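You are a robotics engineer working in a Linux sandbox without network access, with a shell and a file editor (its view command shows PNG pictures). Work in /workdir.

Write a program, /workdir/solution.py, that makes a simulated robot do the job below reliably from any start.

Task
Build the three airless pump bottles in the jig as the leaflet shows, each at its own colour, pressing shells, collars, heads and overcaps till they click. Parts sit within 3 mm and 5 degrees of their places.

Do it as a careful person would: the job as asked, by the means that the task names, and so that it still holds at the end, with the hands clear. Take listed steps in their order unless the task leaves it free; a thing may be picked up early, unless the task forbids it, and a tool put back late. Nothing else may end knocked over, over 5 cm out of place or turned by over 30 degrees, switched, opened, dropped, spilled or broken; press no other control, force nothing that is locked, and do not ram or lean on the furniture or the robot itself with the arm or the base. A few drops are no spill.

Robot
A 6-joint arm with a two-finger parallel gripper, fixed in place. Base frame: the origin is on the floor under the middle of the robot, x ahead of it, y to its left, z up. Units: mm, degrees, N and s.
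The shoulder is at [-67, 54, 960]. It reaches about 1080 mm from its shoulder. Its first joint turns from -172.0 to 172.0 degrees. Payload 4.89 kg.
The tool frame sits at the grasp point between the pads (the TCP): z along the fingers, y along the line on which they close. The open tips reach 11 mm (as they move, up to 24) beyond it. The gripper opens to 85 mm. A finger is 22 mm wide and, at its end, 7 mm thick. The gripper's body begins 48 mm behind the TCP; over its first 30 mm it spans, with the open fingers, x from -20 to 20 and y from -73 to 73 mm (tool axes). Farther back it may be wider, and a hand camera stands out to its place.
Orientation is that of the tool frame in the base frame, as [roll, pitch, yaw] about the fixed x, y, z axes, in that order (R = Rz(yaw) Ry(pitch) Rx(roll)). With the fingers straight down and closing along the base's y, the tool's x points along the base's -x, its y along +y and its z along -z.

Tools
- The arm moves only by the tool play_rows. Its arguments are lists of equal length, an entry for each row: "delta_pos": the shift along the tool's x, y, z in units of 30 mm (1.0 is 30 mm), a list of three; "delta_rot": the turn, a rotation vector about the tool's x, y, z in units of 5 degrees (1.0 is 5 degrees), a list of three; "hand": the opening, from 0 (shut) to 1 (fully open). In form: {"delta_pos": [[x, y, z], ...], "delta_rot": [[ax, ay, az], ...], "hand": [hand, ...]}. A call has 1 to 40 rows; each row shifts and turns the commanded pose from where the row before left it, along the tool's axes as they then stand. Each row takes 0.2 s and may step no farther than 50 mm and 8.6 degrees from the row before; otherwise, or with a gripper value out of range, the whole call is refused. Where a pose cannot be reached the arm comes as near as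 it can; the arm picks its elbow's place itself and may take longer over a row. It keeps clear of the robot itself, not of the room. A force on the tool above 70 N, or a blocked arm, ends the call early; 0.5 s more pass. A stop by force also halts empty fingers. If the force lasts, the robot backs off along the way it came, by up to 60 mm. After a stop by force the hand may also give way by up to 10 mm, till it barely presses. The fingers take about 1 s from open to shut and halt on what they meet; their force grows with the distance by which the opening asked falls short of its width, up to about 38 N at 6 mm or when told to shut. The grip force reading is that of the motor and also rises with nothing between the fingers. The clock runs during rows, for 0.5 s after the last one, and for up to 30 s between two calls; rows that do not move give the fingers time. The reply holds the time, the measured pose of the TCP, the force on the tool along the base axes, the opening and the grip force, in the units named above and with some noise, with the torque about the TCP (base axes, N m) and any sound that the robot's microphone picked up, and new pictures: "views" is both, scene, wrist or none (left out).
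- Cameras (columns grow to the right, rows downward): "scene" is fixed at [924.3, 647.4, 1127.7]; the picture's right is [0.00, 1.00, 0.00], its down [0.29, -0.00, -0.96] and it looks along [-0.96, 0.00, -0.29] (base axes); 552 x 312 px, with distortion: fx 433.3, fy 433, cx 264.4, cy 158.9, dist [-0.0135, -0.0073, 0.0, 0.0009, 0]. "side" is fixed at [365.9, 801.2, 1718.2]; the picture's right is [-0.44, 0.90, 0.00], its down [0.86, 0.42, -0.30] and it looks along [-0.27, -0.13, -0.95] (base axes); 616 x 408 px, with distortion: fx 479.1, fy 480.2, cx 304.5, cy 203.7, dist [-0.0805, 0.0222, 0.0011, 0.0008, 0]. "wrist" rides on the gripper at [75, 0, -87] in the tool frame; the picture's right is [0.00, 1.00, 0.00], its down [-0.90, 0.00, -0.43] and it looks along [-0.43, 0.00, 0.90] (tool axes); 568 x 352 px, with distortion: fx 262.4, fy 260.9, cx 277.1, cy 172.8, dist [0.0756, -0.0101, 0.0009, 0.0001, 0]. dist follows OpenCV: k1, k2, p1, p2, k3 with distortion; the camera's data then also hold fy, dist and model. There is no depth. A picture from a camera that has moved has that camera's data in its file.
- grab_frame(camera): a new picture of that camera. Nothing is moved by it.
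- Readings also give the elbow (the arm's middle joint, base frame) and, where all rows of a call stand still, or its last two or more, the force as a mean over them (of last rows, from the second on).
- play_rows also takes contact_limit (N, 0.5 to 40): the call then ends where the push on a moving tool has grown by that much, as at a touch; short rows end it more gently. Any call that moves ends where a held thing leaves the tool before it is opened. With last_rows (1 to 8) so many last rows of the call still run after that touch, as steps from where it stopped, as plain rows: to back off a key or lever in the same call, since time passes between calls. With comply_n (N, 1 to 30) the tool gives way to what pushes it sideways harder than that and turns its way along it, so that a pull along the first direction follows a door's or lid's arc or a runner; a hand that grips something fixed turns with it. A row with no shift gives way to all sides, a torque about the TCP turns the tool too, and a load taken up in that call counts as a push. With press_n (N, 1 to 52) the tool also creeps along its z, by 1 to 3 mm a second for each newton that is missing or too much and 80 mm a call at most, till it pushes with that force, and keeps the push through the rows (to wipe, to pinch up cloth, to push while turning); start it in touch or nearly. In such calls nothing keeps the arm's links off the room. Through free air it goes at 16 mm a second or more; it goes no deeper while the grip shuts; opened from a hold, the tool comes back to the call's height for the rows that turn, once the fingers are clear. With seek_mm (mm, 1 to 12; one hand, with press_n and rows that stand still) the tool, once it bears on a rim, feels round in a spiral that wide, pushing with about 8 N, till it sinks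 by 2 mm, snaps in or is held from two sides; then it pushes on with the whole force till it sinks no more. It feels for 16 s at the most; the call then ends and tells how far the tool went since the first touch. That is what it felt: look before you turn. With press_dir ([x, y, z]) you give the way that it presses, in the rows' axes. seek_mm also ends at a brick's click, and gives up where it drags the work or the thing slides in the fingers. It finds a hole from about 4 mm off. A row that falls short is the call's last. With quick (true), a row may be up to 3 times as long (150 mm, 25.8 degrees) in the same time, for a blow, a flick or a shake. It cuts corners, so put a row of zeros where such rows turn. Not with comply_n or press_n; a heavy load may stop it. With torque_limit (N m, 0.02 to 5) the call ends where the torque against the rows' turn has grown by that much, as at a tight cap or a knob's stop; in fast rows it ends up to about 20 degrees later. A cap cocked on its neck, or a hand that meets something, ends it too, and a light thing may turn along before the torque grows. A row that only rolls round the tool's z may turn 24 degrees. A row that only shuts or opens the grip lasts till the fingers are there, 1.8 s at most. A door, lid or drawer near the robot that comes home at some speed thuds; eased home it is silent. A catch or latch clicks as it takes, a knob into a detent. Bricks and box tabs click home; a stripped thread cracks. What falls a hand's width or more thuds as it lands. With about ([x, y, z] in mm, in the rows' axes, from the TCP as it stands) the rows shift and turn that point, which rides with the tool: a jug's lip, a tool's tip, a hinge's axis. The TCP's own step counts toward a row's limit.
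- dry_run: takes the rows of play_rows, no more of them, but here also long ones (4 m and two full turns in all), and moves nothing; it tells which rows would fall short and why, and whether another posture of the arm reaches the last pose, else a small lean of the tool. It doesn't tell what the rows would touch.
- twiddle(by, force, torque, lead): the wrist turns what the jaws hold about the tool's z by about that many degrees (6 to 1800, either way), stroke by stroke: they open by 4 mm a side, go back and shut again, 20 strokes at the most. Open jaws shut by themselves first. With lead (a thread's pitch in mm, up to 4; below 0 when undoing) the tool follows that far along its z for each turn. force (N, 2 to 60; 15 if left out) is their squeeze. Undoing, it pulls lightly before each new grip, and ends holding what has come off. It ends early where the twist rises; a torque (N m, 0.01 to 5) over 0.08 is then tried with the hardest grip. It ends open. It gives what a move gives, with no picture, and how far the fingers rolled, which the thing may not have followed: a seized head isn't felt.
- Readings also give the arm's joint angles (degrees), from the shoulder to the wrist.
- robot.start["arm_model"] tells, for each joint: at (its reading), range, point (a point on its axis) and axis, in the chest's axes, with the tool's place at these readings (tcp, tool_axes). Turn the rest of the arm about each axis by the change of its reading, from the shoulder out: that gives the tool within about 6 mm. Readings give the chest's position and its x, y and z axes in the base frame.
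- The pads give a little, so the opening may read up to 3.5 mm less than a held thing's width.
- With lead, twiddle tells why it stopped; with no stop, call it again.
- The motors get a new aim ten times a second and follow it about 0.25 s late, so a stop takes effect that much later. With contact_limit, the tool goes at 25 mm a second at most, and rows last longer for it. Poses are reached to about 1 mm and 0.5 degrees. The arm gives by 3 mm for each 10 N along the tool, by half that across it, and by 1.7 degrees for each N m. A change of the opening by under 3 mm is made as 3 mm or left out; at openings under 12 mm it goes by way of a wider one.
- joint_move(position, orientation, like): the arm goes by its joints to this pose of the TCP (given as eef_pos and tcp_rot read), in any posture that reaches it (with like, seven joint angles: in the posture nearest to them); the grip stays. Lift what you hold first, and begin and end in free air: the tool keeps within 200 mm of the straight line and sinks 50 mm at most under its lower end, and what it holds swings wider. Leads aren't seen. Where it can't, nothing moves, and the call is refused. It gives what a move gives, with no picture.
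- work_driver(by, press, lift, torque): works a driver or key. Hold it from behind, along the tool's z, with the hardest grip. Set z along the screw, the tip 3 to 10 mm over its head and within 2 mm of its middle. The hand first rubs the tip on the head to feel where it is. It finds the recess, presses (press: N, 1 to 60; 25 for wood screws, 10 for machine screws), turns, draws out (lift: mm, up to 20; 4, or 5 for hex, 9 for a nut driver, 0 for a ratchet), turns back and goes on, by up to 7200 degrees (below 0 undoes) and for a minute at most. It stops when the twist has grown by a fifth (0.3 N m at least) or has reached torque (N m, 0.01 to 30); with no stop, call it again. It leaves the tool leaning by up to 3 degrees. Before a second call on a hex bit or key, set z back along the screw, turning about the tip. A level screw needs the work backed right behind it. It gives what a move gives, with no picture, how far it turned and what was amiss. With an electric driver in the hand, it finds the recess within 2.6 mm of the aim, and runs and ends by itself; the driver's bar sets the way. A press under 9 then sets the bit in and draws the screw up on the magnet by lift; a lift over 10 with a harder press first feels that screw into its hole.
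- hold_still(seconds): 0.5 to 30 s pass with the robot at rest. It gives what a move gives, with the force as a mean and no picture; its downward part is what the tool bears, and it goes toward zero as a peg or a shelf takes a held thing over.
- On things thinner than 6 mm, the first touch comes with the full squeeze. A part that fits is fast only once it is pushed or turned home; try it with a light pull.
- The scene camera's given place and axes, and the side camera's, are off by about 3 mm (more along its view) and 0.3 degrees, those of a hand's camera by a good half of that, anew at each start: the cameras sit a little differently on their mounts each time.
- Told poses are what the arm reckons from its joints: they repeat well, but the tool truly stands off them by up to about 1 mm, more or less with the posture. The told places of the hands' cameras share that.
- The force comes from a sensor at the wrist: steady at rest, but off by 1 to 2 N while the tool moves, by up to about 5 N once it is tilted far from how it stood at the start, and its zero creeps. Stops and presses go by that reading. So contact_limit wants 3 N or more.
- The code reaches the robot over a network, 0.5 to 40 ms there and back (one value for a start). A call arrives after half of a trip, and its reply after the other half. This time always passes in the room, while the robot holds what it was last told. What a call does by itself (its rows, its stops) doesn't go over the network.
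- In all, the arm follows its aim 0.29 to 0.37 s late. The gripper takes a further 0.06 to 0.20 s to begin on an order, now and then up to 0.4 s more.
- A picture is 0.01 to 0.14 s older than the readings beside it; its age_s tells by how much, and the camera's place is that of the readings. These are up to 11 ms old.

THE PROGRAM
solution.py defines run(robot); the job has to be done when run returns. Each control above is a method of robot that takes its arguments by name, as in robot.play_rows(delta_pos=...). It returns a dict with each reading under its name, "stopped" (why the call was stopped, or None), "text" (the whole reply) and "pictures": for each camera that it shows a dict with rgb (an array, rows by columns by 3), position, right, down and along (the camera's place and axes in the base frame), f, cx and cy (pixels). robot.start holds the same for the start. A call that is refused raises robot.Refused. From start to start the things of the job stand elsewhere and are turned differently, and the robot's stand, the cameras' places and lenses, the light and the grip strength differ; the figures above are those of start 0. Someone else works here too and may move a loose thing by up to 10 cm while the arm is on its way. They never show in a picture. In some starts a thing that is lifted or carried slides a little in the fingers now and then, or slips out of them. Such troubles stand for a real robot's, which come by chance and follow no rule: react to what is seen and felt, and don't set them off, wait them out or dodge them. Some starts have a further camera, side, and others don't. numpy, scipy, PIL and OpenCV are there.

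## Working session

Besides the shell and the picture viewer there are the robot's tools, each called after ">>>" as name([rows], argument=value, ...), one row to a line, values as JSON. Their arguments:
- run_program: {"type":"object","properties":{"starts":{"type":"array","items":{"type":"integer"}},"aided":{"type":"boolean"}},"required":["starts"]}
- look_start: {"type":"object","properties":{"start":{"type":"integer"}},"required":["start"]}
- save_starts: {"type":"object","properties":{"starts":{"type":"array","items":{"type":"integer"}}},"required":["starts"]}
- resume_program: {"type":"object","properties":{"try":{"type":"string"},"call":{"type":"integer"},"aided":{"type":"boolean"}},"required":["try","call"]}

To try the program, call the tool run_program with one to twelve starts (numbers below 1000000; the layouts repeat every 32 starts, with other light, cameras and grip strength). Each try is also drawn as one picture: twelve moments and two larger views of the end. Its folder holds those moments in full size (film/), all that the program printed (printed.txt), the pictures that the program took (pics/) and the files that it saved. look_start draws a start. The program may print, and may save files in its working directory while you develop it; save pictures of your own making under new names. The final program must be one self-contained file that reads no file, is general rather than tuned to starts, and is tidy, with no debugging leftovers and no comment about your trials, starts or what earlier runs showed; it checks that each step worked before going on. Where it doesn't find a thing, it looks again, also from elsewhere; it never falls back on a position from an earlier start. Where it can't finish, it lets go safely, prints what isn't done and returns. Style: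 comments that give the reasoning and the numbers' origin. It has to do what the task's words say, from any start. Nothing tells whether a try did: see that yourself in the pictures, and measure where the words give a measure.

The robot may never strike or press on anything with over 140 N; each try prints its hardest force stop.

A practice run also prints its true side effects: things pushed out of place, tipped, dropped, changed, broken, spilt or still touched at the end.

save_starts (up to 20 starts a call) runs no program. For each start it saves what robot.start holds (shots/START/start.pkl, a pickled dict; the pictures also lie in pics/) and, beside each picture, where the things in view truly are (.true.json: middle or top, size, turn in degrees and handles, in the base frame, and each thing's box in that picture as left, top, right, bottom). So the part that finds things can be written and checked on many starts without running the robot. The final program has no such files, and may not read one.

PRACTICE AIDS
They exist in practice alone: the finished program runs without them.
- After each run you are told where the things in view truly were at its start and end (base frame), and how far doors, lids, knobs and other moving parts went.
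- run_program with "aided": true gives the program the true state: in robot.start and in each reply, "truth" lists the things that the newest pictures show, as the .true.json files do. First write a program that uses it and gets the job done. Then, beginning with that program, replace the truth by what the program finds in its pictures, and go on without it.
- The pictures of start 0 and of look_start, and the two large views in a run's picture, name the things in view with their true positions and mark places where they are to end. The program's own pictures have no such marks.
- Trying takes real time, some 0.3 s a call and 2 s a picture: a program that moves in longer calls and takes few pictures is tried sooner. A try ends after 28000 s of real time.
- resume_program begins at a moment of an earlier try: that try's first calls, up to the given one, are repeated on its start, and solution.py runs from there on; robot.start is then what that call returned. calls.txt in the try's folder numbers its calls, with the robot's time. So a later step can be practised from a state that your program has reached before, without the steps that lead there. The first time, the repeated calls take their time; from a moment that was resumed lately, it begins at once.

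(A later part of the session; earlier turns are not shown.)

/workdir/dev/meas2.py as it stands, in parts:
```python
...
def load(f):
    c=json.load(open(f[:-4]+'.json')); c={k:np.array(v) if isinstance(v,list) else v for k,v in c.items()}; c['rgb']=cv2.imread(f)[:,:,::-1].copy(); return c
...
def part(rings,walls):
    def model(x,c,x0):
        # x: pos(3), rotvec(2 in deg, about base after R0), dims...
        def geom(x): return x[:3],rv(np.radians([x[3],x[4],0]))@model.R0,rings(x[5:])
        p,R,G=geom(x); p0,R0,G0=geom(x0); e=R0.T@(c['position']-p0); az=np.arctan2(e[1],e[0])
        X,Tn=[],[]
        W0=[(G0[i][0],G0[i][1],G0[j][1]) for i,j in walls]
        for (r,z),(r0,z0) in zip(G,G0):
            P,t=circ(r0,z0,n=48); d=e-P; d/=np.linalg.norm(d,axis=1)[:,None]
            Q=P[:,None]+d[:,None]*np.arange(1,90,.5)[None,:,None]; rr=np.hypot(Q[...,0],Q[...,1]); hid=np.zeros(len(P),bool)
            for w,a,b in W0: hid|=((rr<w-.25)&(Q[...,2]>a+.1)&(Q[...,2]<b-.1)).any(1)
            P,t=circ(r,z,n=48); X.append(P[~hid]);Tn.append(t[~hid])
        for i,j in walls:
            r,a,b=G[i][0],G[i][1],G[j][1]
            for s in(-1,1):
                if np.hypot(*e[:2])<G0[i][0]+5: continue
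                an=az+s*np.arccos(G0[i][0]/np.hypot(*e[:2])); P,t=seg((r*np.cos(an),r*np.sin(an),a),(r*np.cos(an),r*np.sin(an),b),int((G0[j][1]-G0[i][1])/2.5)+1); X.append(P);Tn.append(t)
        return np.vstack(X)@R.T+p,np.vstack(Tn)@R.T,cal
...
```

View /workdir/v/a.png

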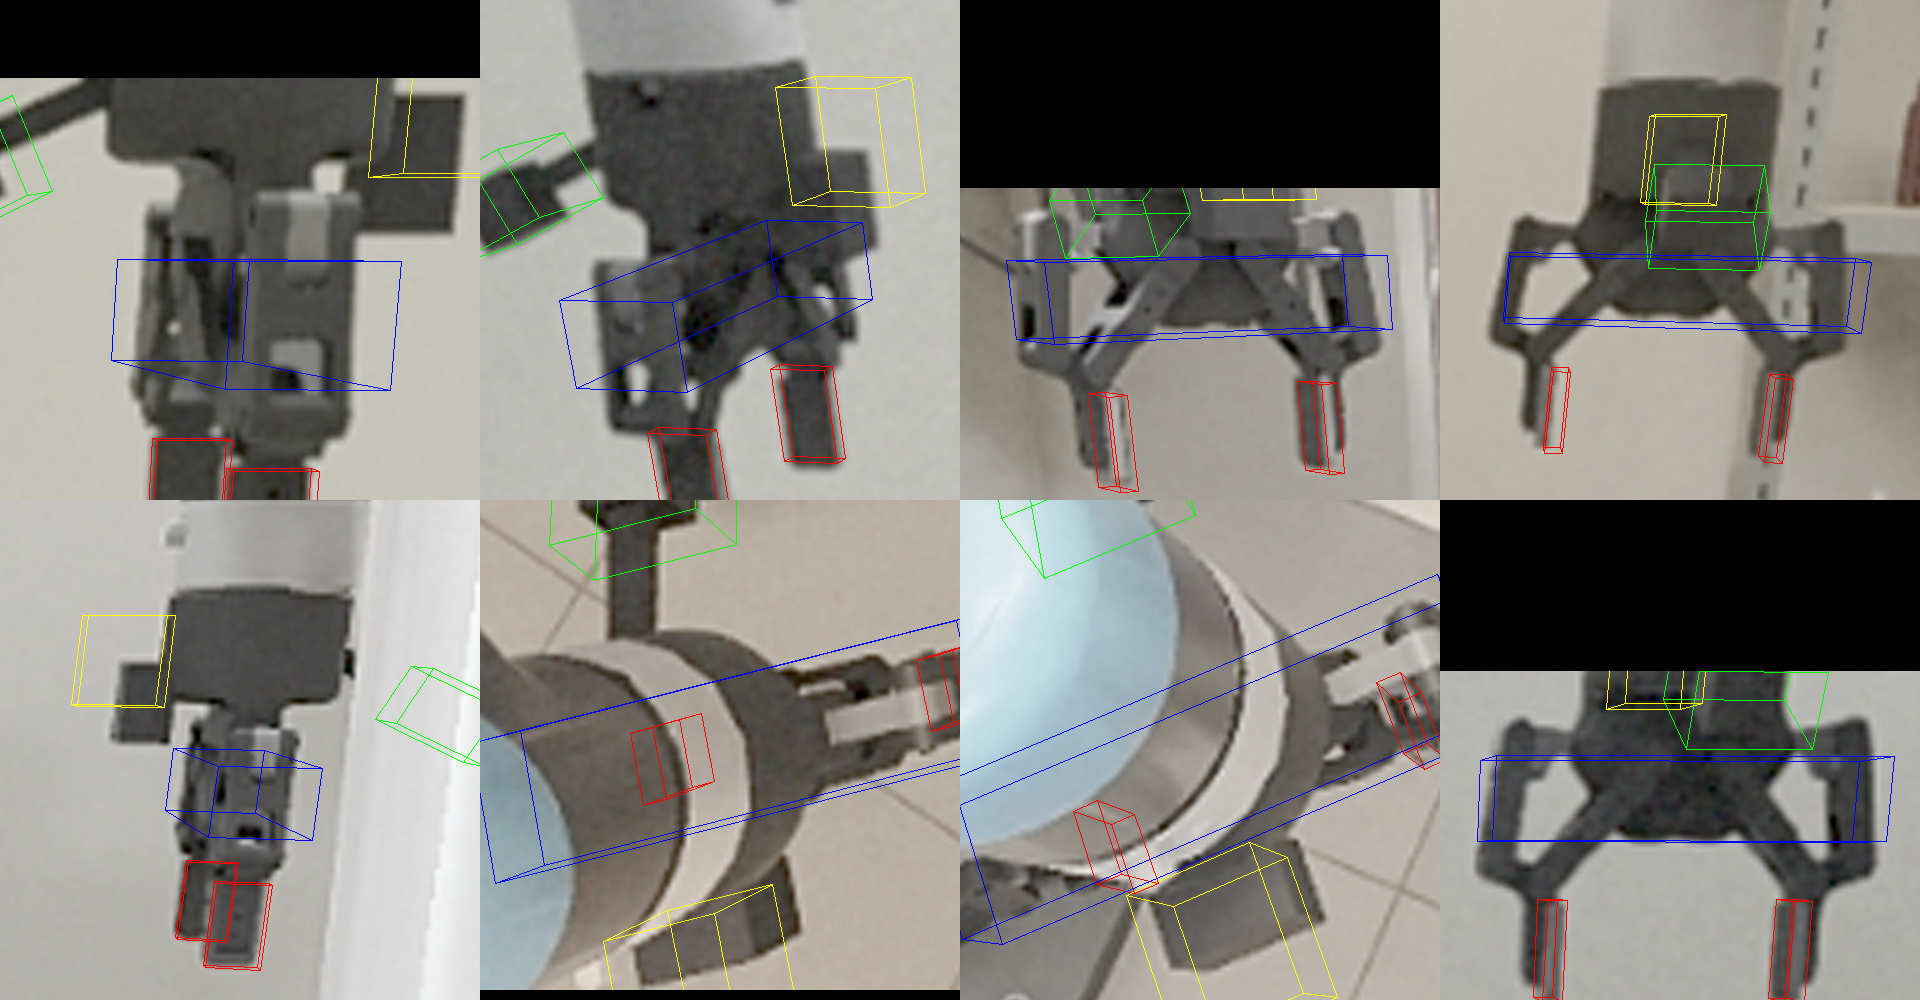

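```bash
mkdir -p /workdir/src; cd /workdir; cat > src/a_base.py <<'E'
"""Builds the three airless pump bottles in their jig.

The leaflet's steps are taken in order: feet, shells, refills, collars, heads
(nozzles to the labels' side), overcaps.  All places come from the wrist camera,
which is first calibrated on the jig.  Every part is looked at before it is
gripped and again in the fingers, and is pressed home with the fingertips.

Units: mm, degrees, N; base frame unless said otherwise.
"""
import itertools

import cv2
import numpy as np
from scipy.optimize import least_squares, linear_sum_assignment
from scipy.spatial.transform import Rotation

UP = np.array([0.0, 0.0, 1.0])
COLOURS = ("pink", "teal", "purple")
STEPS = ("foot", "shell", "refill", "collar", "head", "overcap")

# The jig, measured in close pictures.  Its frame: origin at the middle pocket on
# the top face, x from pink to purple, y away from the labels.
POCKET_X = {"pink": -80.0, "teal": 0.0, "purple": 80.0}
POCKET_RADIUS, POCKET_DEPTH = 19.3, 8.0
JIG_X, JIG_Y, JIG_HEIGHT = (-118.0, 118.0), (-44.0, 30.0), 20.0
LABEL_X, LABEL_Y = (-24.0, 24.0), (-40.0, -25.0)
MAT_THICKNESS = 8.0


class Trouble(Exception):
    """A step did not go as expected; the job looks again and plans anew."""


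# --------------------------------------------------------------------------
# Geometry and kinematics
# --------------------------------------------------------------------------

def unit(v):
    v = np.asarray(v, float)
    return v / np.maximum(np.linalg.norm(v, axis=-1, keepdims=True), 1e-9)


def turn(rotvec):
    """Rotation matrix of a rotation vector in degrees."""
    return Rotation.from_rotvec(np.asarray(rotvec, float), degrees=True).as_matrix()


def turn_between(A, B):
    """Rotation vector (degrees, base axes) that takes orientation A to B."""
    return Rotation.from_matrix(B @ A.T).as_rotvec(degrees=True)


def angle(a, b):
    return np.degrees(np.arccos(np.clip(unit(a) @ unit(b), -1, 1)))


def heading(azimuth):
    a = np.radians(azimuth)
    return np.stack([np.cos(a), np.sin(a), 0 * a], -1)


def azimuth_of(v):
    return np.degrees(np.arctan2(v[1], v[0]))


def wrap(a):
    return (a + 180) % 360 - 180


def frame(axis):
    """Orientations (..., 3, 3) whose z is axis; the identity for UP."""
    z = unit(axis)
    y = unit(np.cross(z, np.where(np.abs(z[..., 2:]) > 0.8, [1.0, 0, 0], UP)))
    return np.stack([np.cross(y, z), y, z], -1)


def tool_down(azimuth, lean=0.0):
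    """Tool orientation with the camera's side towards azimuth.  The fingers point
    down and, with a positive lean (camera on top), towards that azimuth."""
    h, t = heading(azimuth), np.radians(lean)
    x, z = h * np.cos(t) + UP * np.sin(t), h * np.sin(t) - UP * np.cos(t)
    return np.column_stack([x, np.cross(z, x), z])


def grid(*axes):
    return np.stack(np.meshgrid(*axes, indexing="ij"), -1).reshape(-1, len(axes)).astype(float)


# Link lengths as robot.start["arm_model"] gives them.
HUB = np.array([60.0, 0.0, 960.0])
UPPER_ARM, FOREARM, SIDE_OFFSET, WRIST_LINK, HAND_LENGTH = 425.0, 392.0, 134.0, 100.0, 242.0
# Its ranges less a margin; the elbow stays bent, as a straight arm tracks badly.
JOINT_LOW = np.array([-165.0, -85.0, 18.0, -55.0, 20.0, -168.0])
JOINT_HIGH = np.array([165.0, 105.0, 150.0, 225.0, 160.0, 168.0])


def joints_for(p, R):
    """The six joint angles (elbow up) for a pose of the TCP, or None."""
    z = R[:, 2]
    wrist = p - HAND_LENGTH * z - HUB
    reach = np.hypot(wrist[0], wrist[1])
    if reach < 2 * SIDE_OFFSET:
        return None
    base = np.arctan2(wrist[1], wrist[0]) - np.arcsin(SIDE_OFFSET / reach)
    out = np.array([np.cos(base), np.sin(base), 0.0])
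    side = np.array([-out[1], out[0], 0.0])
    link = unit(np.cross(z, side))
    x, height = (wrist - WRIST_LINK * link) @ out, wrist[2] - WRIST_LINK * link[2]
    bend = (x * x + height * height - UPPER_ARM ** 2 - FOREARM ** 2) / (2 * UPPER_ARM * FOREARM)
    if abs(bend) > 1:
        return None
    elbow = np.arccos(bend)
    shoulder = np.arctan2(x, height) - np.arctan2(FOREARM * np.sin(elbow), UPPER_ARM + FOREARM * bend)
    q = np.degrees([base, shoulder, elbow, shoulder + elbow + np.arctan2(link[2], link @ out),
                    np.arccos(np.clip(z @ side, -1, 1)),
                    np.arctan2(R[:, 0] @ np.cross(link, z), -R[:, 0] @ link)])
    return q if np.all((q >= JOINT_LOW) & (q <= JOINT_HIGH)) else None


def arm_at(q):
    """Pose of the TCP at these joint angles, and the arm's corners from the elbow on."""
    base, shoulder, elbow, pitch, swing, roll = np.radians(q)
    out = np.array([np.cos(base), np.sin(base), 0.0])
    side = np.array([-out[1], out[0], 0.0])
    elbow_at = HUB + UPPER_ARM * (out * np.sin(shoulder) + UP * np.cos(shoulder))
    forearm_end = elbow_at + FOREARM * (out * np.sin(shoulder + elbow) + UP * np.cos(shoulder + elbow))
    link = out * np.cos(pitch - shoulder - elbow) + UP * np.sin(pitch - shoulder - elbow)
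    knuckle = forearm_end + SIDE_OFFSET * side
    wrist = knuckle + WRIST_LINK * link
    z = side * np.cos(swing) + np.cross(side, link) * np.sin(swing)
    x = -link * np.cos(roll) + np.cross(link, z) * np.sin(roll)
    R = np.column_stack([x, np.cross(z, x), z])
    return wrist + HAND_LENGTH * z, R, np.array([elbow_at, forearm_end, knuckle, wrist])


FULL_OPENING = 85.0
CAMERA_AT = np.array([75.0, 0.0, -87.0])
CAMERA_ALONG = unit([-0.43, 0.0, 0.90])


def tip_reach(opening):
    """How far the fingertips stand beyond the TCP.  They swing on 57.5 mm links:
    11 mm when open and 24 mm when shut, as touches on the mat bear out."""
    return np.sqrt(57.5 ** 2 - (opening / 2 - 5.5) ** 2) - 33.0


def finger_boxes(opening):
    """Each finger as boxes (low corner, high corner) in the tool frame: the pad, the
    joint behind it, and the links up to the palm."""
    y, tip = opening / 2, tip_reach(opening)
    one = [((-11, y, tip - 38), (11, y + 7.5, tip)),
           ((-14, y, tip - 46), (14, y + 17, tip - 38)),
           ((-20, y, tip - 66), (20, y + 31, tip - 45)),
           ((-20, 0, -92), (20, max(y + 28, 60), -50))]
    boxes = np.array(one, float)
    return np.concatenate([boxes, boxes * [1, -1, 1]])

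E
cat > src/b_view.py <<'E'

# --------------------------------------------------------------------------
# Pictures
# --------------------------------------------------------------------------

# Hue of each colour in the plane (log R/G, log B/G) about grey, and its spread.
HUES = {"pink": (8.0, 24.0), "teal": (183.0, 28.0), "purple": (58.0, 24.0)}


def ramp(x, low, high):
    return np.clip((x - low) / (high - low), 0, 1)


def sample(image, uv):
    """Bilinear values at pixel places (..., 2); zero outside the picture."""
    flat = np.ascontiguousarray(uv, np.float32).reshape(-1, 2)
    rows = np.concatenate([flat, np.zeros((-len(flat) % 256, 2), np.float32)]).reshape(-1, 256, 2)
    values = cv2.remap(image, rows, None, cv2.INTER_LINEAR)
    return values.reshape((-1,) + image.shape[2:])[:len(flat)].reshape(uv.shape[:-1] + image.shape[2:])


class View:
    """A picture with its camera, and what each pixel's colour says."""

    def __init__(self, picture, hand=None):
        """hand: the TCP's position, orientation and opening, for a wrist picture."""
        rgb = np.asarray(picture["rgb"], np.float32)
        self.shape = rgb.shape[:2]
        self.f = np.array([picture["f"], picture.get("fy", picture["f"])], np.float32)
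        self.centre = np.array([picture["cx"], picture["cy"]], np.float32)
        self.dist = np.asarray(picture.get("dist", np.zeros(5)), np.float32)
        self.told = (np.asarray(picture["position"], float),
                     np.array([picture["right"], picture["down"], picture["along"]], float))
        self.hand = hand
        self.correct(np.zeros(6))

        self.clear = np.ones(self.shape, np.float32)      # 0 where the fingers hide the room
        self.clear[[0, 1, -2, -1]] = self.clear[:, [0, 1, -2, -1]] = 0
        if hand is not None:
            p, R, opening = hand
            for low, high in finger_boxes(opening)[[0, 1, 2, 4, 5, 6]]:
                corners = grid(*zip(low, high))
                self.clear[self.outline([corners @ R.T + p], grow=3)] = 0

        # Most of any picture is mat, table or floor, so its median is the light's grey.
        smooth = cv2.GaussianBlur(rgb, (0, 0), 0.7)
        log = np.log(smooth + 12)
        tint = log[..., [0, 2]] - log[..., 1:2]
        plain = (self.clear > 0) & (smooth[..., 1] > 30) & (np.abs(tint).max(2) < 0.45)
        grey = np.median(tint[plain], axis=0) if plain.any() else np.zeros(2, np.float32)
        tint -= grey
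        hue, strength = np.degrees(np.arctan2(tint[..., 1], tint[..., 0])), np.hypot(tint[..., 0], tint[..., 1])
        self.colour = {name: (ramp(strength, 0.10, 0.24) * ramp(-np.abs(wrap(hue - at)), -spread - 6, -spread + 4))
                       .astype(np.float32) for name, (at, spread) in HUES.items()}
        self.light = smooth.mean(2)
        # Edges are sought in brightness and, counted more, in colour: shadows have none.
        r, g, b = np.moveaxis(cv2.GaussianBlur(rgb, (0, 0), 0.5) * np.exp([-grey[0], 0, -grey[1]]), 2, 0)
        self.shades = np.dstack([(r + g + b) / 3, 1.5 * (r - g), 1.5 * (b - g)]).astype(np.float32)

    def correct(self, error):
        """Applies the mount's error: a shift and a turn, both in the camera's axes."""
        position, axes = self.told
        self.position, self.axes = position + error[:3] @ axes, turn(error[3:]).T @ axes

    def project(self, points):
        local = (points - self.position.astype(points.dtype)) @ self.axes.T.astype(points.dtype)
        depth = np.maximum(local[..., 2], 1.0)
        x, y = np.clip(local[..., 0] / depth, -1.6, 1.6), np.clip(local[..., 1] / depth, -1.6, 1.6)
        k1, k2, p1, p2 = self.dist[:4]
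        r2 = np.minimum(x * x + y * y, 2.0)
        scale = 1 + r2 * (k1 + k2 * r2) + 2 * (p1 * y + p2 * x)
        return np.stack([x * scale + p2 * r2, y * scale + p1 * r2], -1) * self.f + self.centre

    def rays(self, uv):
        K = np.array([[self.f[0], 0, self.centre[0]], [0, self.f[1], self.centre[1]], [0, 0, 1]])
        xy = cv2.undistortPoints(np.asarray(uv, float).reshape(-1, 1, 2), K, self.dist)[:, 0]
        return unit(np.c_[xy, np.ones(len(xy))] @ self.axes)

    def sees(self, points):
        return sample(self.clear, self.project(np.asarray(points, float))) > 0.99

    def outline(self, solids, grow=0):
        """Mask of the pixels that convex solids, given by their corners, cover."""
        mask = np.zeros(self.shape, np.uint8)
        for corners in solids:
            if ((corners - self.position) @ self.axes[2]).min() > 5:
                hull = cv2.convexHull(np.round(self.project(corners) * 16).astype(np.int32))
                cv2.fillConvexPoly(mask, hull, 1, shift=4)
        if grow:
            disc = cv2.getStructuringElement(cv2.MORPH_ELLIPSE, (2 * abs(grow) + 1,) * 2)
            mask = (cv2.dilate if grow > 0 else cv2.erode)(mask, disc)
        return mask > 0

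    def find_edges(self, points, tangents, reach):
        """Looks across each model edge, up to reach pixels either way, for the picture's.
        Gives the pixel found, the normal, how far off it lies, and its weight (0 to 1)."""
        uv = self.project(points)
        along = unit(self.project(points + 0.2 * tangents) - uv)
        normal = np.c_[-along[:, 1], along[:, 0]]
        steps = np.arange(-np.ceil(2 * reach) - 3, np.ceil(2 * reach) + 4) / 2
        line = uv[:, None] + steps[:, None] * normal[:, None]
        shades = sum(sample(self.shades, line + k * along[:, None]) for k in (-1, 0, 1)) / 3
        slope = np.linalg.norm(shades[:, 2:] - shades[:, :-2], axis=2)
        # Grain and shading grow with brightness, so a dark part's faint edges count too.
        level = 3.0 + 0.04 * shades[:, 2:-2, 0]
        before, here, after = slope[:, :-2], slope[:, 1:-1], slope[:, 2:]
        steps = steps[2:-2]
        merit = np.sqrt(here / level) * np.exp(-(steps / reach) ** 2) * ((here >= before) & (here > after))
        pick = np.arange(len(uv)), merit.argmax(1)
        a, b, c = before[pick], here[pick], after[pick]
        off = steps[pick[1]] + np.clip(0.25 * (a - c) / np.minimum(a - 2 * b + c, -1e-6), -0.25, 0.25)
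        weight = ramp(b / level[pick], 0.6, 2.0) * (merit[pick] > 0)
        return uv + off[:, None] * normal, normal, off, weight


# --------------------------------------------------------------------------
# The jig
# --------------------------------------------------------------------------

def ring(radius, z, count):
    """Points of a level circle, and its tangents."""
    spokes = heading(np.arange(count) * 360.0 / count)
    return radius * spokes + z * UP, np.cross(UP, spokes)


def rectangle(xs, ys, spacing=3.0):
    """Points along the sides of a level rectangle, and their tangents."""
    corners = np.array([[xs[0], ys[0], 0], [xs[1], ys[0], 0], [xs[1], ys[1], 0], [xs[0], ys[1], 0]])
    points, tangents = [], []
    for a, b in zip(corners, np.roll(corners, -1, 0)):
        at = np.arange(spacing, np.linalg.norm(b - a) - spacing / 2, spacing)
        points.append(a + at[:, None] * unit(b - a))
        tangents.append(np.tile(unit(b - a), (len(at), 1)))
    return np.vstack(points), np.vstack(tangents)


class Jig:
    def __init__(self, origin, yaw):
        self.origin, self.yaw, self.R = np.array(origin, float), yaw, turn([0, 0, yaw])
        self.mat_z = self.origin[2] - JIG_HEIGHT

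    def to_base(self, local):
        return np.asarray(local, float) @ self.R.T + self.origin

    def to_local(self, points):
        return (points - self.origin) @ self.R

    def pocket(self, colour):
        return self.to_base([POCKET_X[colour], 0, -POCKET_DEPTH])

    def corners(self):
        return self.to_base(grid(JIG_X, JIG_Y, (-JIG_HEIGHT, 0)))

    def label(self, colour):
        return self.to_base(grid(LABEL_X, LABEL_Y, [0]) + [POCKET_X[colour], 0, 0])

    @staticmethod
    def edges():
        """The printed labels and the top's outline; a pocket's rim is bevelled and blurs."""
        sides = [rectangle(JIG_X, JIG_Y, 5.0)] + [rectangle(np.add(LABEL_X, x), LABEL_Y) for x in POCKET_X.values()]
        return np.vstack([s[0] for s in sides]), np.vstack([s[1] for s in sides])

    def likeness(self, view):
        """0 to 1: three labels in their colours on a bare plate that is brighter than the mat."""
        score = 1.0
        for name, x in POCKET_X.items():
            patch = self.to_base(grid(x + np.linspace(-21, 21, 15), np.linspace(-38, -27, 4), [0]))
            score = min(score, sample(view.colour[name], view.project(patch)).mean() / 0.6)
        plate = self.to_base(grid([-110, -44, -36, 36, 44, 110], np.linspace(-36, 22, 8), [0]))
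        around = self.to_base(np.vstack([grid(np.linspace(-110, 110, 12), [-62, 44], [0])]))
        plate, around = view.project(plate), view.project(around)
        coloured = sample(sum(view.colour.values()), plate).mean()
        contrast = np.median(sample(view.light, plate)) / (np.median(sample(view.light, around)) + 1)
        return score * (1 - ramp(coloured, 0.15, 0.4)) * ramp(contrast, 1.1, 1.5)


def spot_jig(view):
    """The jig in one picture, or None: three labels in an evenly spaced row.  Their known
    spacing gives the distance, so the leaflet's small drawings of it come out too far away."""
    slopes = []
    for name in COLOURS:
        mask = cv2.morphologyEx((view.colour[name] > 0.5).astype(np.uint8), cv2.MORPH_CLOSE, np.ones((3, 3)))
        _, _, stats, middles = cv2.connectedComponentsWithStats(mask)
        middles = middles[1:][stats[1:, cv2.CC_STAT_AREA] >= 20]
        if not len(middles):
            return None
        rays = view.rays(middles)
        rays = rays[rays[:, 2] < -0.25]
        slopes.append(rays / -rays[:, 2:])
    best, best_score = None, 0.5
    for pink, teal, purple in itertools.product(*slopes):
        drop = (POCKET_X["purple"] - POCKET_X["pink"]) / max(np.linalg.norm(purple - pink), 1e-6)
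        below_shoulder = HUB[2] - (view.position[2] - drop)
        if 0 < below_shoulder < 450 and np.linalg.norm(teal - (pink + purple) / 2) * drop < 7:
            yaw = azimuth_of(purple - pink)
            jig = Jig(view.position + teal * drop - heading(yaw + 90) * np.mean(LABEL_Y), yaw)
            score = jig.likeness(view)
            if score > best_score:
                best, best_score = jig, score
    return best


def fit_jig(jig, views, error, calibrate):
    """Fits the jig's edges in all views and, with calibrate, the camera's mount as well.
    Gives the jig, the mount's error and the share of edges that were met."""
    points, tangents = Jig.edges()
    x = np.r_[jig.origin, jig.yaw, error]
    # The mount is told to be off by about 2 mm and 0.2 degrees.
    stiffness = np.repeat([0.5, 5.0], 3) * (1 if calibrate else 1000)
    expected = np.zeros(6) if calibrate else error

    def place(x):
        for view in views:
            view.correct(x[4:])
        return Jig(x[:3], x[3])

    for reach in (5, 4, 3, 2, 1.5, 1.5):
        jig, found = place(x), []
        for view in views:
            uv, normal, off, weight = view.find_edges(jig.to_base(points), tangents @ jig.R.T, reach)
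            found.append((uv, normal, weight * view.sees(jig.to_base(points)), off))

        def misfit(x):
            world = place(x).to_base(points)
            return np.concatenate([weight * ((view.project(world) - uv) * normal).sum(1)
                                   for view, (uv, normal, weight, _) in zip(views, found)]
                                  + [0.3 * (x[4:] - expected) * stiffness])

        x = least_squares(misfit, x, loss="cauchy", f_scale=reach / 4, x_scale="jac", max_nfev=8).x
    jig = place(x)
    seen = sum(view.sees(jig.to_base(points)).sum() for view in views)
    return jig, x[4:], sum((weight * (np.abs(off) < 1)).sum() for _, _, weight, off in found) / max(seen, 1)

E
cat > dev/build.sh <<'E'
#!/bin/bash
cd /workdir; cat src/[a-y]_*.py > dev/core.py
E
chmod +x dev/build.sh; dev/build.sh; cat > dev/t_jig.py <<'E'
import pickle,numpy as np,time
from core import *
np.set_printoptions(precision=1,suppress=True,linewidth=200)
rng=np.random.default_rng(0)
for k in range(2000):
    q=rng.uniform(JOINT_LOW,JOINT_HIGH); p,R,_=arm_at(q); q2=joints_for(p,R)
    if q2 is not None and abs(q-q2).max()>1e-3:
        p2,R2,_=arm_at(q2); assert abs(p-p2).max()<1e-3 and abs(R-R2).max()<1e-5
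import json,glob
for s in range(32):
    d=pickle.load(open(f'/workdir/shots/{s}/start.pkl','rb'))
    R=Rotation.from_euler('xyz',d['tcp_rot'],degrees=True).as_matrix()
    assert abs(joints_for(np.array(d['eef_pos']),R)-np.delete(d['joint angles'],2)).max()<.4
    V={k:View(p,(np.array(d['eef_pos']),R,85) if k=='wrist' else None) for k,p in d['pictures'].items()}
    J={k:spot_jig(v) for k,v in V.items()}
    v=V['scene']; uv=np.argwhere(v.colour['purple']>.8)[:,::-1]; r=v.rays(uv); r=r[r[:,2]<-.1]; P=v.position+r*((HUB[2]-180-v.position[2])/r[:,2:])
    j=J['side']
    if j is None: print(s,'none'); continue
    j,_,sh=fit_jig(j,[V['side']],np.zeros(6),False); 
    # on the known plane
    r=j.origin-V['side'].position; o=V['side'].position+r*(768-V['side'].position[2])/r[2]; j=Jig(o,j.yaw)
    print(s,{k:None if x is None else x.origin for k,x in J.items()},'reach',[int(np.hypot(*(j.pocket(c)-HUB)[:2])) for c in COLOURS],'skew %d'%wrap(j.yaw+90-azimuth_of(j.origin-HUB)),'guess',j.to_local(np.median(P,0))[:2])
E
python3 dev/t_jig.py
```

```text
0 {'scene': None, 'wrist': None, 'side': array([ 17. , 819.3, 709. ])} reach [767, 819, 876] skew 43 guess [ 71.7 -87.5]
1 {'scene': None, 'wrist': array([ 597.5, -467.2,  767.9]), 'side': array([ 594.5, -499.5,  712.4])} reach [724, 715, 715] skew -3 guess [-225.5  -79.9]
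2 none
3 {'scene': array([ 71.2, 786.4, 764.6]), 'wrist': None, 'side': array([ 74.1, 779.2, 777.1])} reach [724, 780, 839] skew 46 guess [-232.1  -18. ]
4 none
5 {'scene': array([ 746.6, -310. ,  777.3]), 'wrist': array([ 738.3, -323.2,  768.6]), 'side': array([ 740.8, -317.1,  780. ])} reach [784, 753, 730] skew -19 guess [-214.7    1.6]
6 none
7 {'scene': None, 'wrist': None, 'side': array([-12. , 791.2, 539.9])} reach [690, 744, 801] skew 43 guess [-67.   39.9]
8 {'scene': None, 'wrist': None, 'side': array([853.8,  -4.9, 767.7])} reach [797, 793, 798] skew 0 guess [-280.5 -112.2]
9 {'scene': array([509.1, 490.7, 792.1]), 'wrist': None, 'side': array([575.9, 520.8, 703.4])} reach [655, 708, 767] skew 44 guess [-284.2  -85.8]
10 {'scene': array([ 90.5, 815.4, 775.5]), 'wrist': None, 'side': array([105.5, 811.2, 754.3])} reach [755, 813, 874] skew 48 guess [-177.1   33. ]
11 none
12 {'scene': None, 'wrist': array([ 70.6, 780.6, 770.5]), 'side': array([ 52. , 806.2, 692.7])} reach [731, 786, 845] skew 45 guess [-22.   -3.7]
13 none
14 {'scene': array([509. , 650.5, 763.7]), 'wrist': array([505.3, 650.5, 764.9]), 'side': array([520.9, 673.6, 714. ])} reach [748, 790, 838] skew 34 guess [-190.7  -49.5]
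15 {'scene': None, 'wrist': None, 'side': array([ 506.9, -653.7,  762.4])} reach [726, 791, 858] skew 55 guess [ -98.9 -146.3]
16 none
17 {'scene': None, 'wrist': None, 'side': array([340.6, 762.5, 698.4])} reach [828, 791, 759] skew -25 guess [-219.8   -8.7]
18 {'scene': None, 'wrist': None, 'side': array([110.4, 809.5, 768.9])} reach [752, 810, 872] skew 48 guess [-16.  22.]
19 {'scene': None, 'wrist': array([540.7, 667.3, 761. ]), 'side': array([535.9, 671. , 774.6])} reach [841, 824, 815] skew -9 guess [-168.2  -37.9]
20 {'scene': None, 'wrist': array([141.3, 852.8, 771.7]), 'side': array([150.1, 854. , 779.9])} reach [800, 860, 924] skew 50 guess [-229.1  -23.7]
21 {'scene': array([-14.6, 751.9, 737.1]), 'wrist': None, 'side': array([ 36.6, 749.8, 767. ])} reach [696, 749, 806] skew 43 guess [  28.1 -109.8]
22 {'scene': array([ 35. , 748.8, 767.3]), 'wrist': None, 'side': array([ 35.8, 743.9, 765.3])} reach [691, 744, 801] skew 43 guess [-197.9   21.9]
23 {'scene': array([ 34.1, 797.8, 743.3]), 'wrist': None, 'side': array([ 72.9, 783.5, 775.9])} reach [728, 783, 842] skew 45 guess [-37.6  31.5]
24 none
25 {'scene': array([557.5, 711.5, 759.3]), 'wrist': None, 'side': array([557.2, 699.9, 781.3])} reach [817, 860, 908] skew 35 guess [-219.9 -132.4]
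26 none
27 {'scene': array([ 35.3, 815. , 767.8]), 'wrist': array([ 57.3, 843.8, 741. ]), 'side': array([ 18.4, 820.8, 713.5])} reach [761, 814, 871] skew 43 guess [-123.7    0.3]
28 {'scene': array([138.7, 852.6, 770.4]), 'wrist': None, 'side': array([132.4, 864.9, 700.8])} reach [795, 855, 918] skew 50 guess [-241.   -22.9]
29 {'scene': None, 'wrist': array([593.2, 748.2, 722. ]), 'side': array([551.9, 705.8, 767. ])} reach [816, 859, 907] skew 34 guess [ -88.  -119.6]
30 {'scene': None, 'wrist': array([ 72.1, 780.1, 769.1]), 'side': array([ 76.8, 779.6, 769.8])} reach [723, 779, 838] skew 46 guess [-171.    -8.9]
31 {'scene': array([543.3, 701.3, 769.9]), 'wrist': None, 'side': array([556.2, 708.3, 756.9])} reach [818, 861, 910] skew 35 guess [-270.9   -8.4]
```

```bash
cd /workdir; ls; ls src dev runs; cat src/a_base.py
```

```text
dev
pics
runs
shots
solution.py
src
start0
v
dev:
__pycache__
build.sh
core.py
crop1.py
grip.py
lib0.py
meas.py
meas2.py
mont.py
t_jig.py

runs:
005_start0
006_start0
007_start0
008_start0
009_start0
010_start0

src:
a_base.py
b_view.py
"""Builds the three airless pump bottles in their jig.

The leaflet's steps are taken in order: feet, shells, refills, collars, heads
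(nozzles to the labels' side), overcaps.  All places come from the wrist camera,
which is first calibrated on the jig.  Every part is looked at before it is
gripped and again in the fingers, and is pressed home with the fingertips.

Units: mm, degrees, N; base frame unless said otherwise.
"""
import itertools

import cv2
import numpy as np
from scipy.optimize import least_squares, linear_sum_assignment
from scipy.spatial.transform import Rotation

UP = np.array([0.0, 0.0, 1.0])
COLOURS = ("pink", "teal", "purple")
STEPS = ("foot", "shell", "refill", "collar", "head", "overcap")

# The jig, measured in close pictures.  Its frame: origin at the middle pocket on
# the top face, x from pink to purple, y away from the labels.
POCKET_X = {"pink": -80.0, "teal": 0.0, "purple": 80.0}
POCKET_RADIUS, POCKET_DEPTH = 19.3, 8.0
JIG_X, JIG_Y, JIG_HEIGHT = (-118.0, 118.0), (-44.0, 30.0), 20.0
LABEL_X, LABEL_Y = (-24.0, 24.0), (-40.0, -25.0)
MAT_THICKNESS = 8.0


class Trouble(Exception):
    """A step did not go as expected; the job looks again and plans anew."""


# --------------------------------------------------------------------------
# Geometry and kinematics
# --------------------------------------------------------------------------

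def unit(v):
    v = np.asarray(v, float)
    return v / np.maximum(np.linalg.norm(v, axis=-1, keepdims=True), 1e-9)


def turn(rotvec):
    """Rotation matrix of a rotation vector in degrees."""
    return Rotation.from_rotvec(np.asarray(rotvec, float), degrees=True).as_matrix()


def turn_between(A, B):
    """Rotation vector (degrees, base axes) that takes orientation A to B."""
    return Rotation.from_matrix(B @ A.T).as_rotvec(degrees=True)


def angle(a, b):
    return np.degrees(np.arccos(np.clip(unit(a) @ unit(b), -1, 1)))


def heading(azimuth):
    a = np.radians(azimuth)
    return np.stack([np.cos(a), np.sin(a), 0 * a], -1)


def azimuth_of(v):
    return np.degrees(np.arctan2(v[1], v[0]))


def wrap(a):
    return (a + 180) % 360 - 180


def frame(axis):
    """Orientations (..., 3, 3) whose z is axis; the identity for UP."""
    z = unit(axis)
    y = unit(np.cross(z, np.where(np.abs(z[..., 2:]) > 0.8, [1.0, 0, 0], UP)))
    return np.stack([np.cross(y, z), y, z], -1)


def tool_down(azimuth, lean=0.0):
    """Tool orientation with the camera's side towards azimuth.  The fingers point
    down and, with a positive lean (camera on top), towards that azimuth."""
    h, t = heading(azimuth), np.radians(lean)
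    x, z = h * np.cos(t) + UP * np.sin(t), h * np.sin(t) - UP * np.cos(t)
    return np.column_stack([x, np.cross(z, x), z])


def grid(*axes):
    return np.stack(np.meshgrid(*axes, indexing="ij"), -1).reshape(-1, len(axes)).astype(float)


# Link lengths as robot.start["arm_model"] gives them.
HUB = np.array([60.0, 0.0, 960.0])
UPPER_ARM, FOREARM, SIDE_OFFSET, WRIST_LINK, HAND_LENGTH = 425.0, 392.0, 134.0, 100.0, 242.0
# Its ranges less a margin; the elbow stays bent, as a straight arm tracks badly.
JOINT_LOW = np.array([-165.0, -85.0, 18.0, -55.0, 20.0, -168.0])
JOINT_HIGH = np.array([165.0, 105.0, 150.0, 225.0, 160.0, 168.0])


def joints_for(p, R):
    """The six joint angles (elbow up) for a pose of the TCP, or None."""
    z = R[:, 2]
    wrist = p - HAND_LENGTH * z - HUB
    reach = np.hypot(wrist[0], wrist[1])
    if reach < 2 * SIDE_OFFSET:
        return None
    base = np.arctan2(wrist[1], wrist[0]) - np.arcsin(SIDE_OFFSET / reach)
    out = np.array([np.cos(base), np.sin(base), 0.0])
    side = np.array([-out[1], out[0], 0.0])
    link = unit(np.cross(z, side))
    x, height = (wrist - WRIST_LINK * link) @ out, wrist[2] - WRIST_LINK * link[2]
    bend = (x * x + height * height - UPPER_ARM ** 2 - FOREARM ** 2) / (2 * UPPER_ARM * FOREARM)
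    if abs(bend) > 1:
        return None
    elbow = np.arccos(bend)
    shoulder = np.arctan2(x, height) - np.arctan2(FOREARM * np.sin(elbow), UPPER_ARM + FOREARM * bend)
    q = np.degrees([base, shoulder, elbow, shoulder + elbow + np.arctan2(link[2], link @ out),
                    np.arccos(np.clip(z @ side, -1, 1)),
                    np.arctan2(R[:, 0] @ np.cross(link, z), -R[:, 0] @ link)])
    return q if np.all((q >= JOINT_LOW) & (q <= JOINT_HIGH)) else None


def arm_at(q):
    """Pose of the TCP at these joint angles, and the arm's corners from the elbow on."""
    base, shoulder, elbow, pitch, swing, roll = np.radians(q)
    out = np.array([np.cos(base), np.sin(base), 0.0])
    side = np.array([-out[1], out[0], 0.0])
    elbow_at = HUB + UPPER_ARM * (out * np.sin(shoulder) + UP * np.cos(shoulder))
    forearm_end = elbow_at + FOREARM * (out * np.sin(shoulder + elbow) + UP * np.cos(shoulder + elbow))
    link = out * np.cos(pitch - shoulder - elbow) + UP * np.sin(pitch - shoulder - elbow)
    knuckle = forearm_end + SIDE_OFFSET * side
    wrist = knuckle + WRIST_LINK * link
    z = side * np.cos(swing) + np.cross(side, link) * np.sin(swing)
    x = -link * np.cos(roll) + np.cross(link, z) * np.sin(roll)
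    R = np.column_stack([x, np.cross(z, x), z])
    return wrist + HAND_LENGTH * z, R, np.array([elbow_at, forearm_end, knuckle, wrist])


FULL_OPENING = 85.0
CAMERA_AT = np.array([75.0, 0.0, -87.0])
CAMERA_ALONG = unit([-0.43, 0.0, 0.90])


def tip_reach(opening):
    """How far the fingertips stand beyond the TCP.  They swing on 57.5 mm links:
    11 mm when open and 24 mm when shut, as touches on the mat bear out."""
    return np.sqrt(57.5 ** 2 - (opening / 2 - 5.5) ** 2) - 33.0


def finger_boxes(opening):
    """Each finger as boxes (low corner, high corner) in the tool frame: the pad, the
    joint behind it, and the links up to the palm."""
    y, tip = opening / 2, tip_reach(opening)
    one = [((-11, y, tip - 38), (11, y + 7.5, tip)),
           ((-14, y, tip - 46), (14, y + 17, tip - 38)),
           ((-20, y, tip - 66), (20, y + 31, tip - 45)),
           ((-20, 0, -92), (20, max(y + 28, 60), -50))]
    boxes = np.array(one, float)
    return np.concatenate([boxes, boxes * [1, -1, 1]])
```

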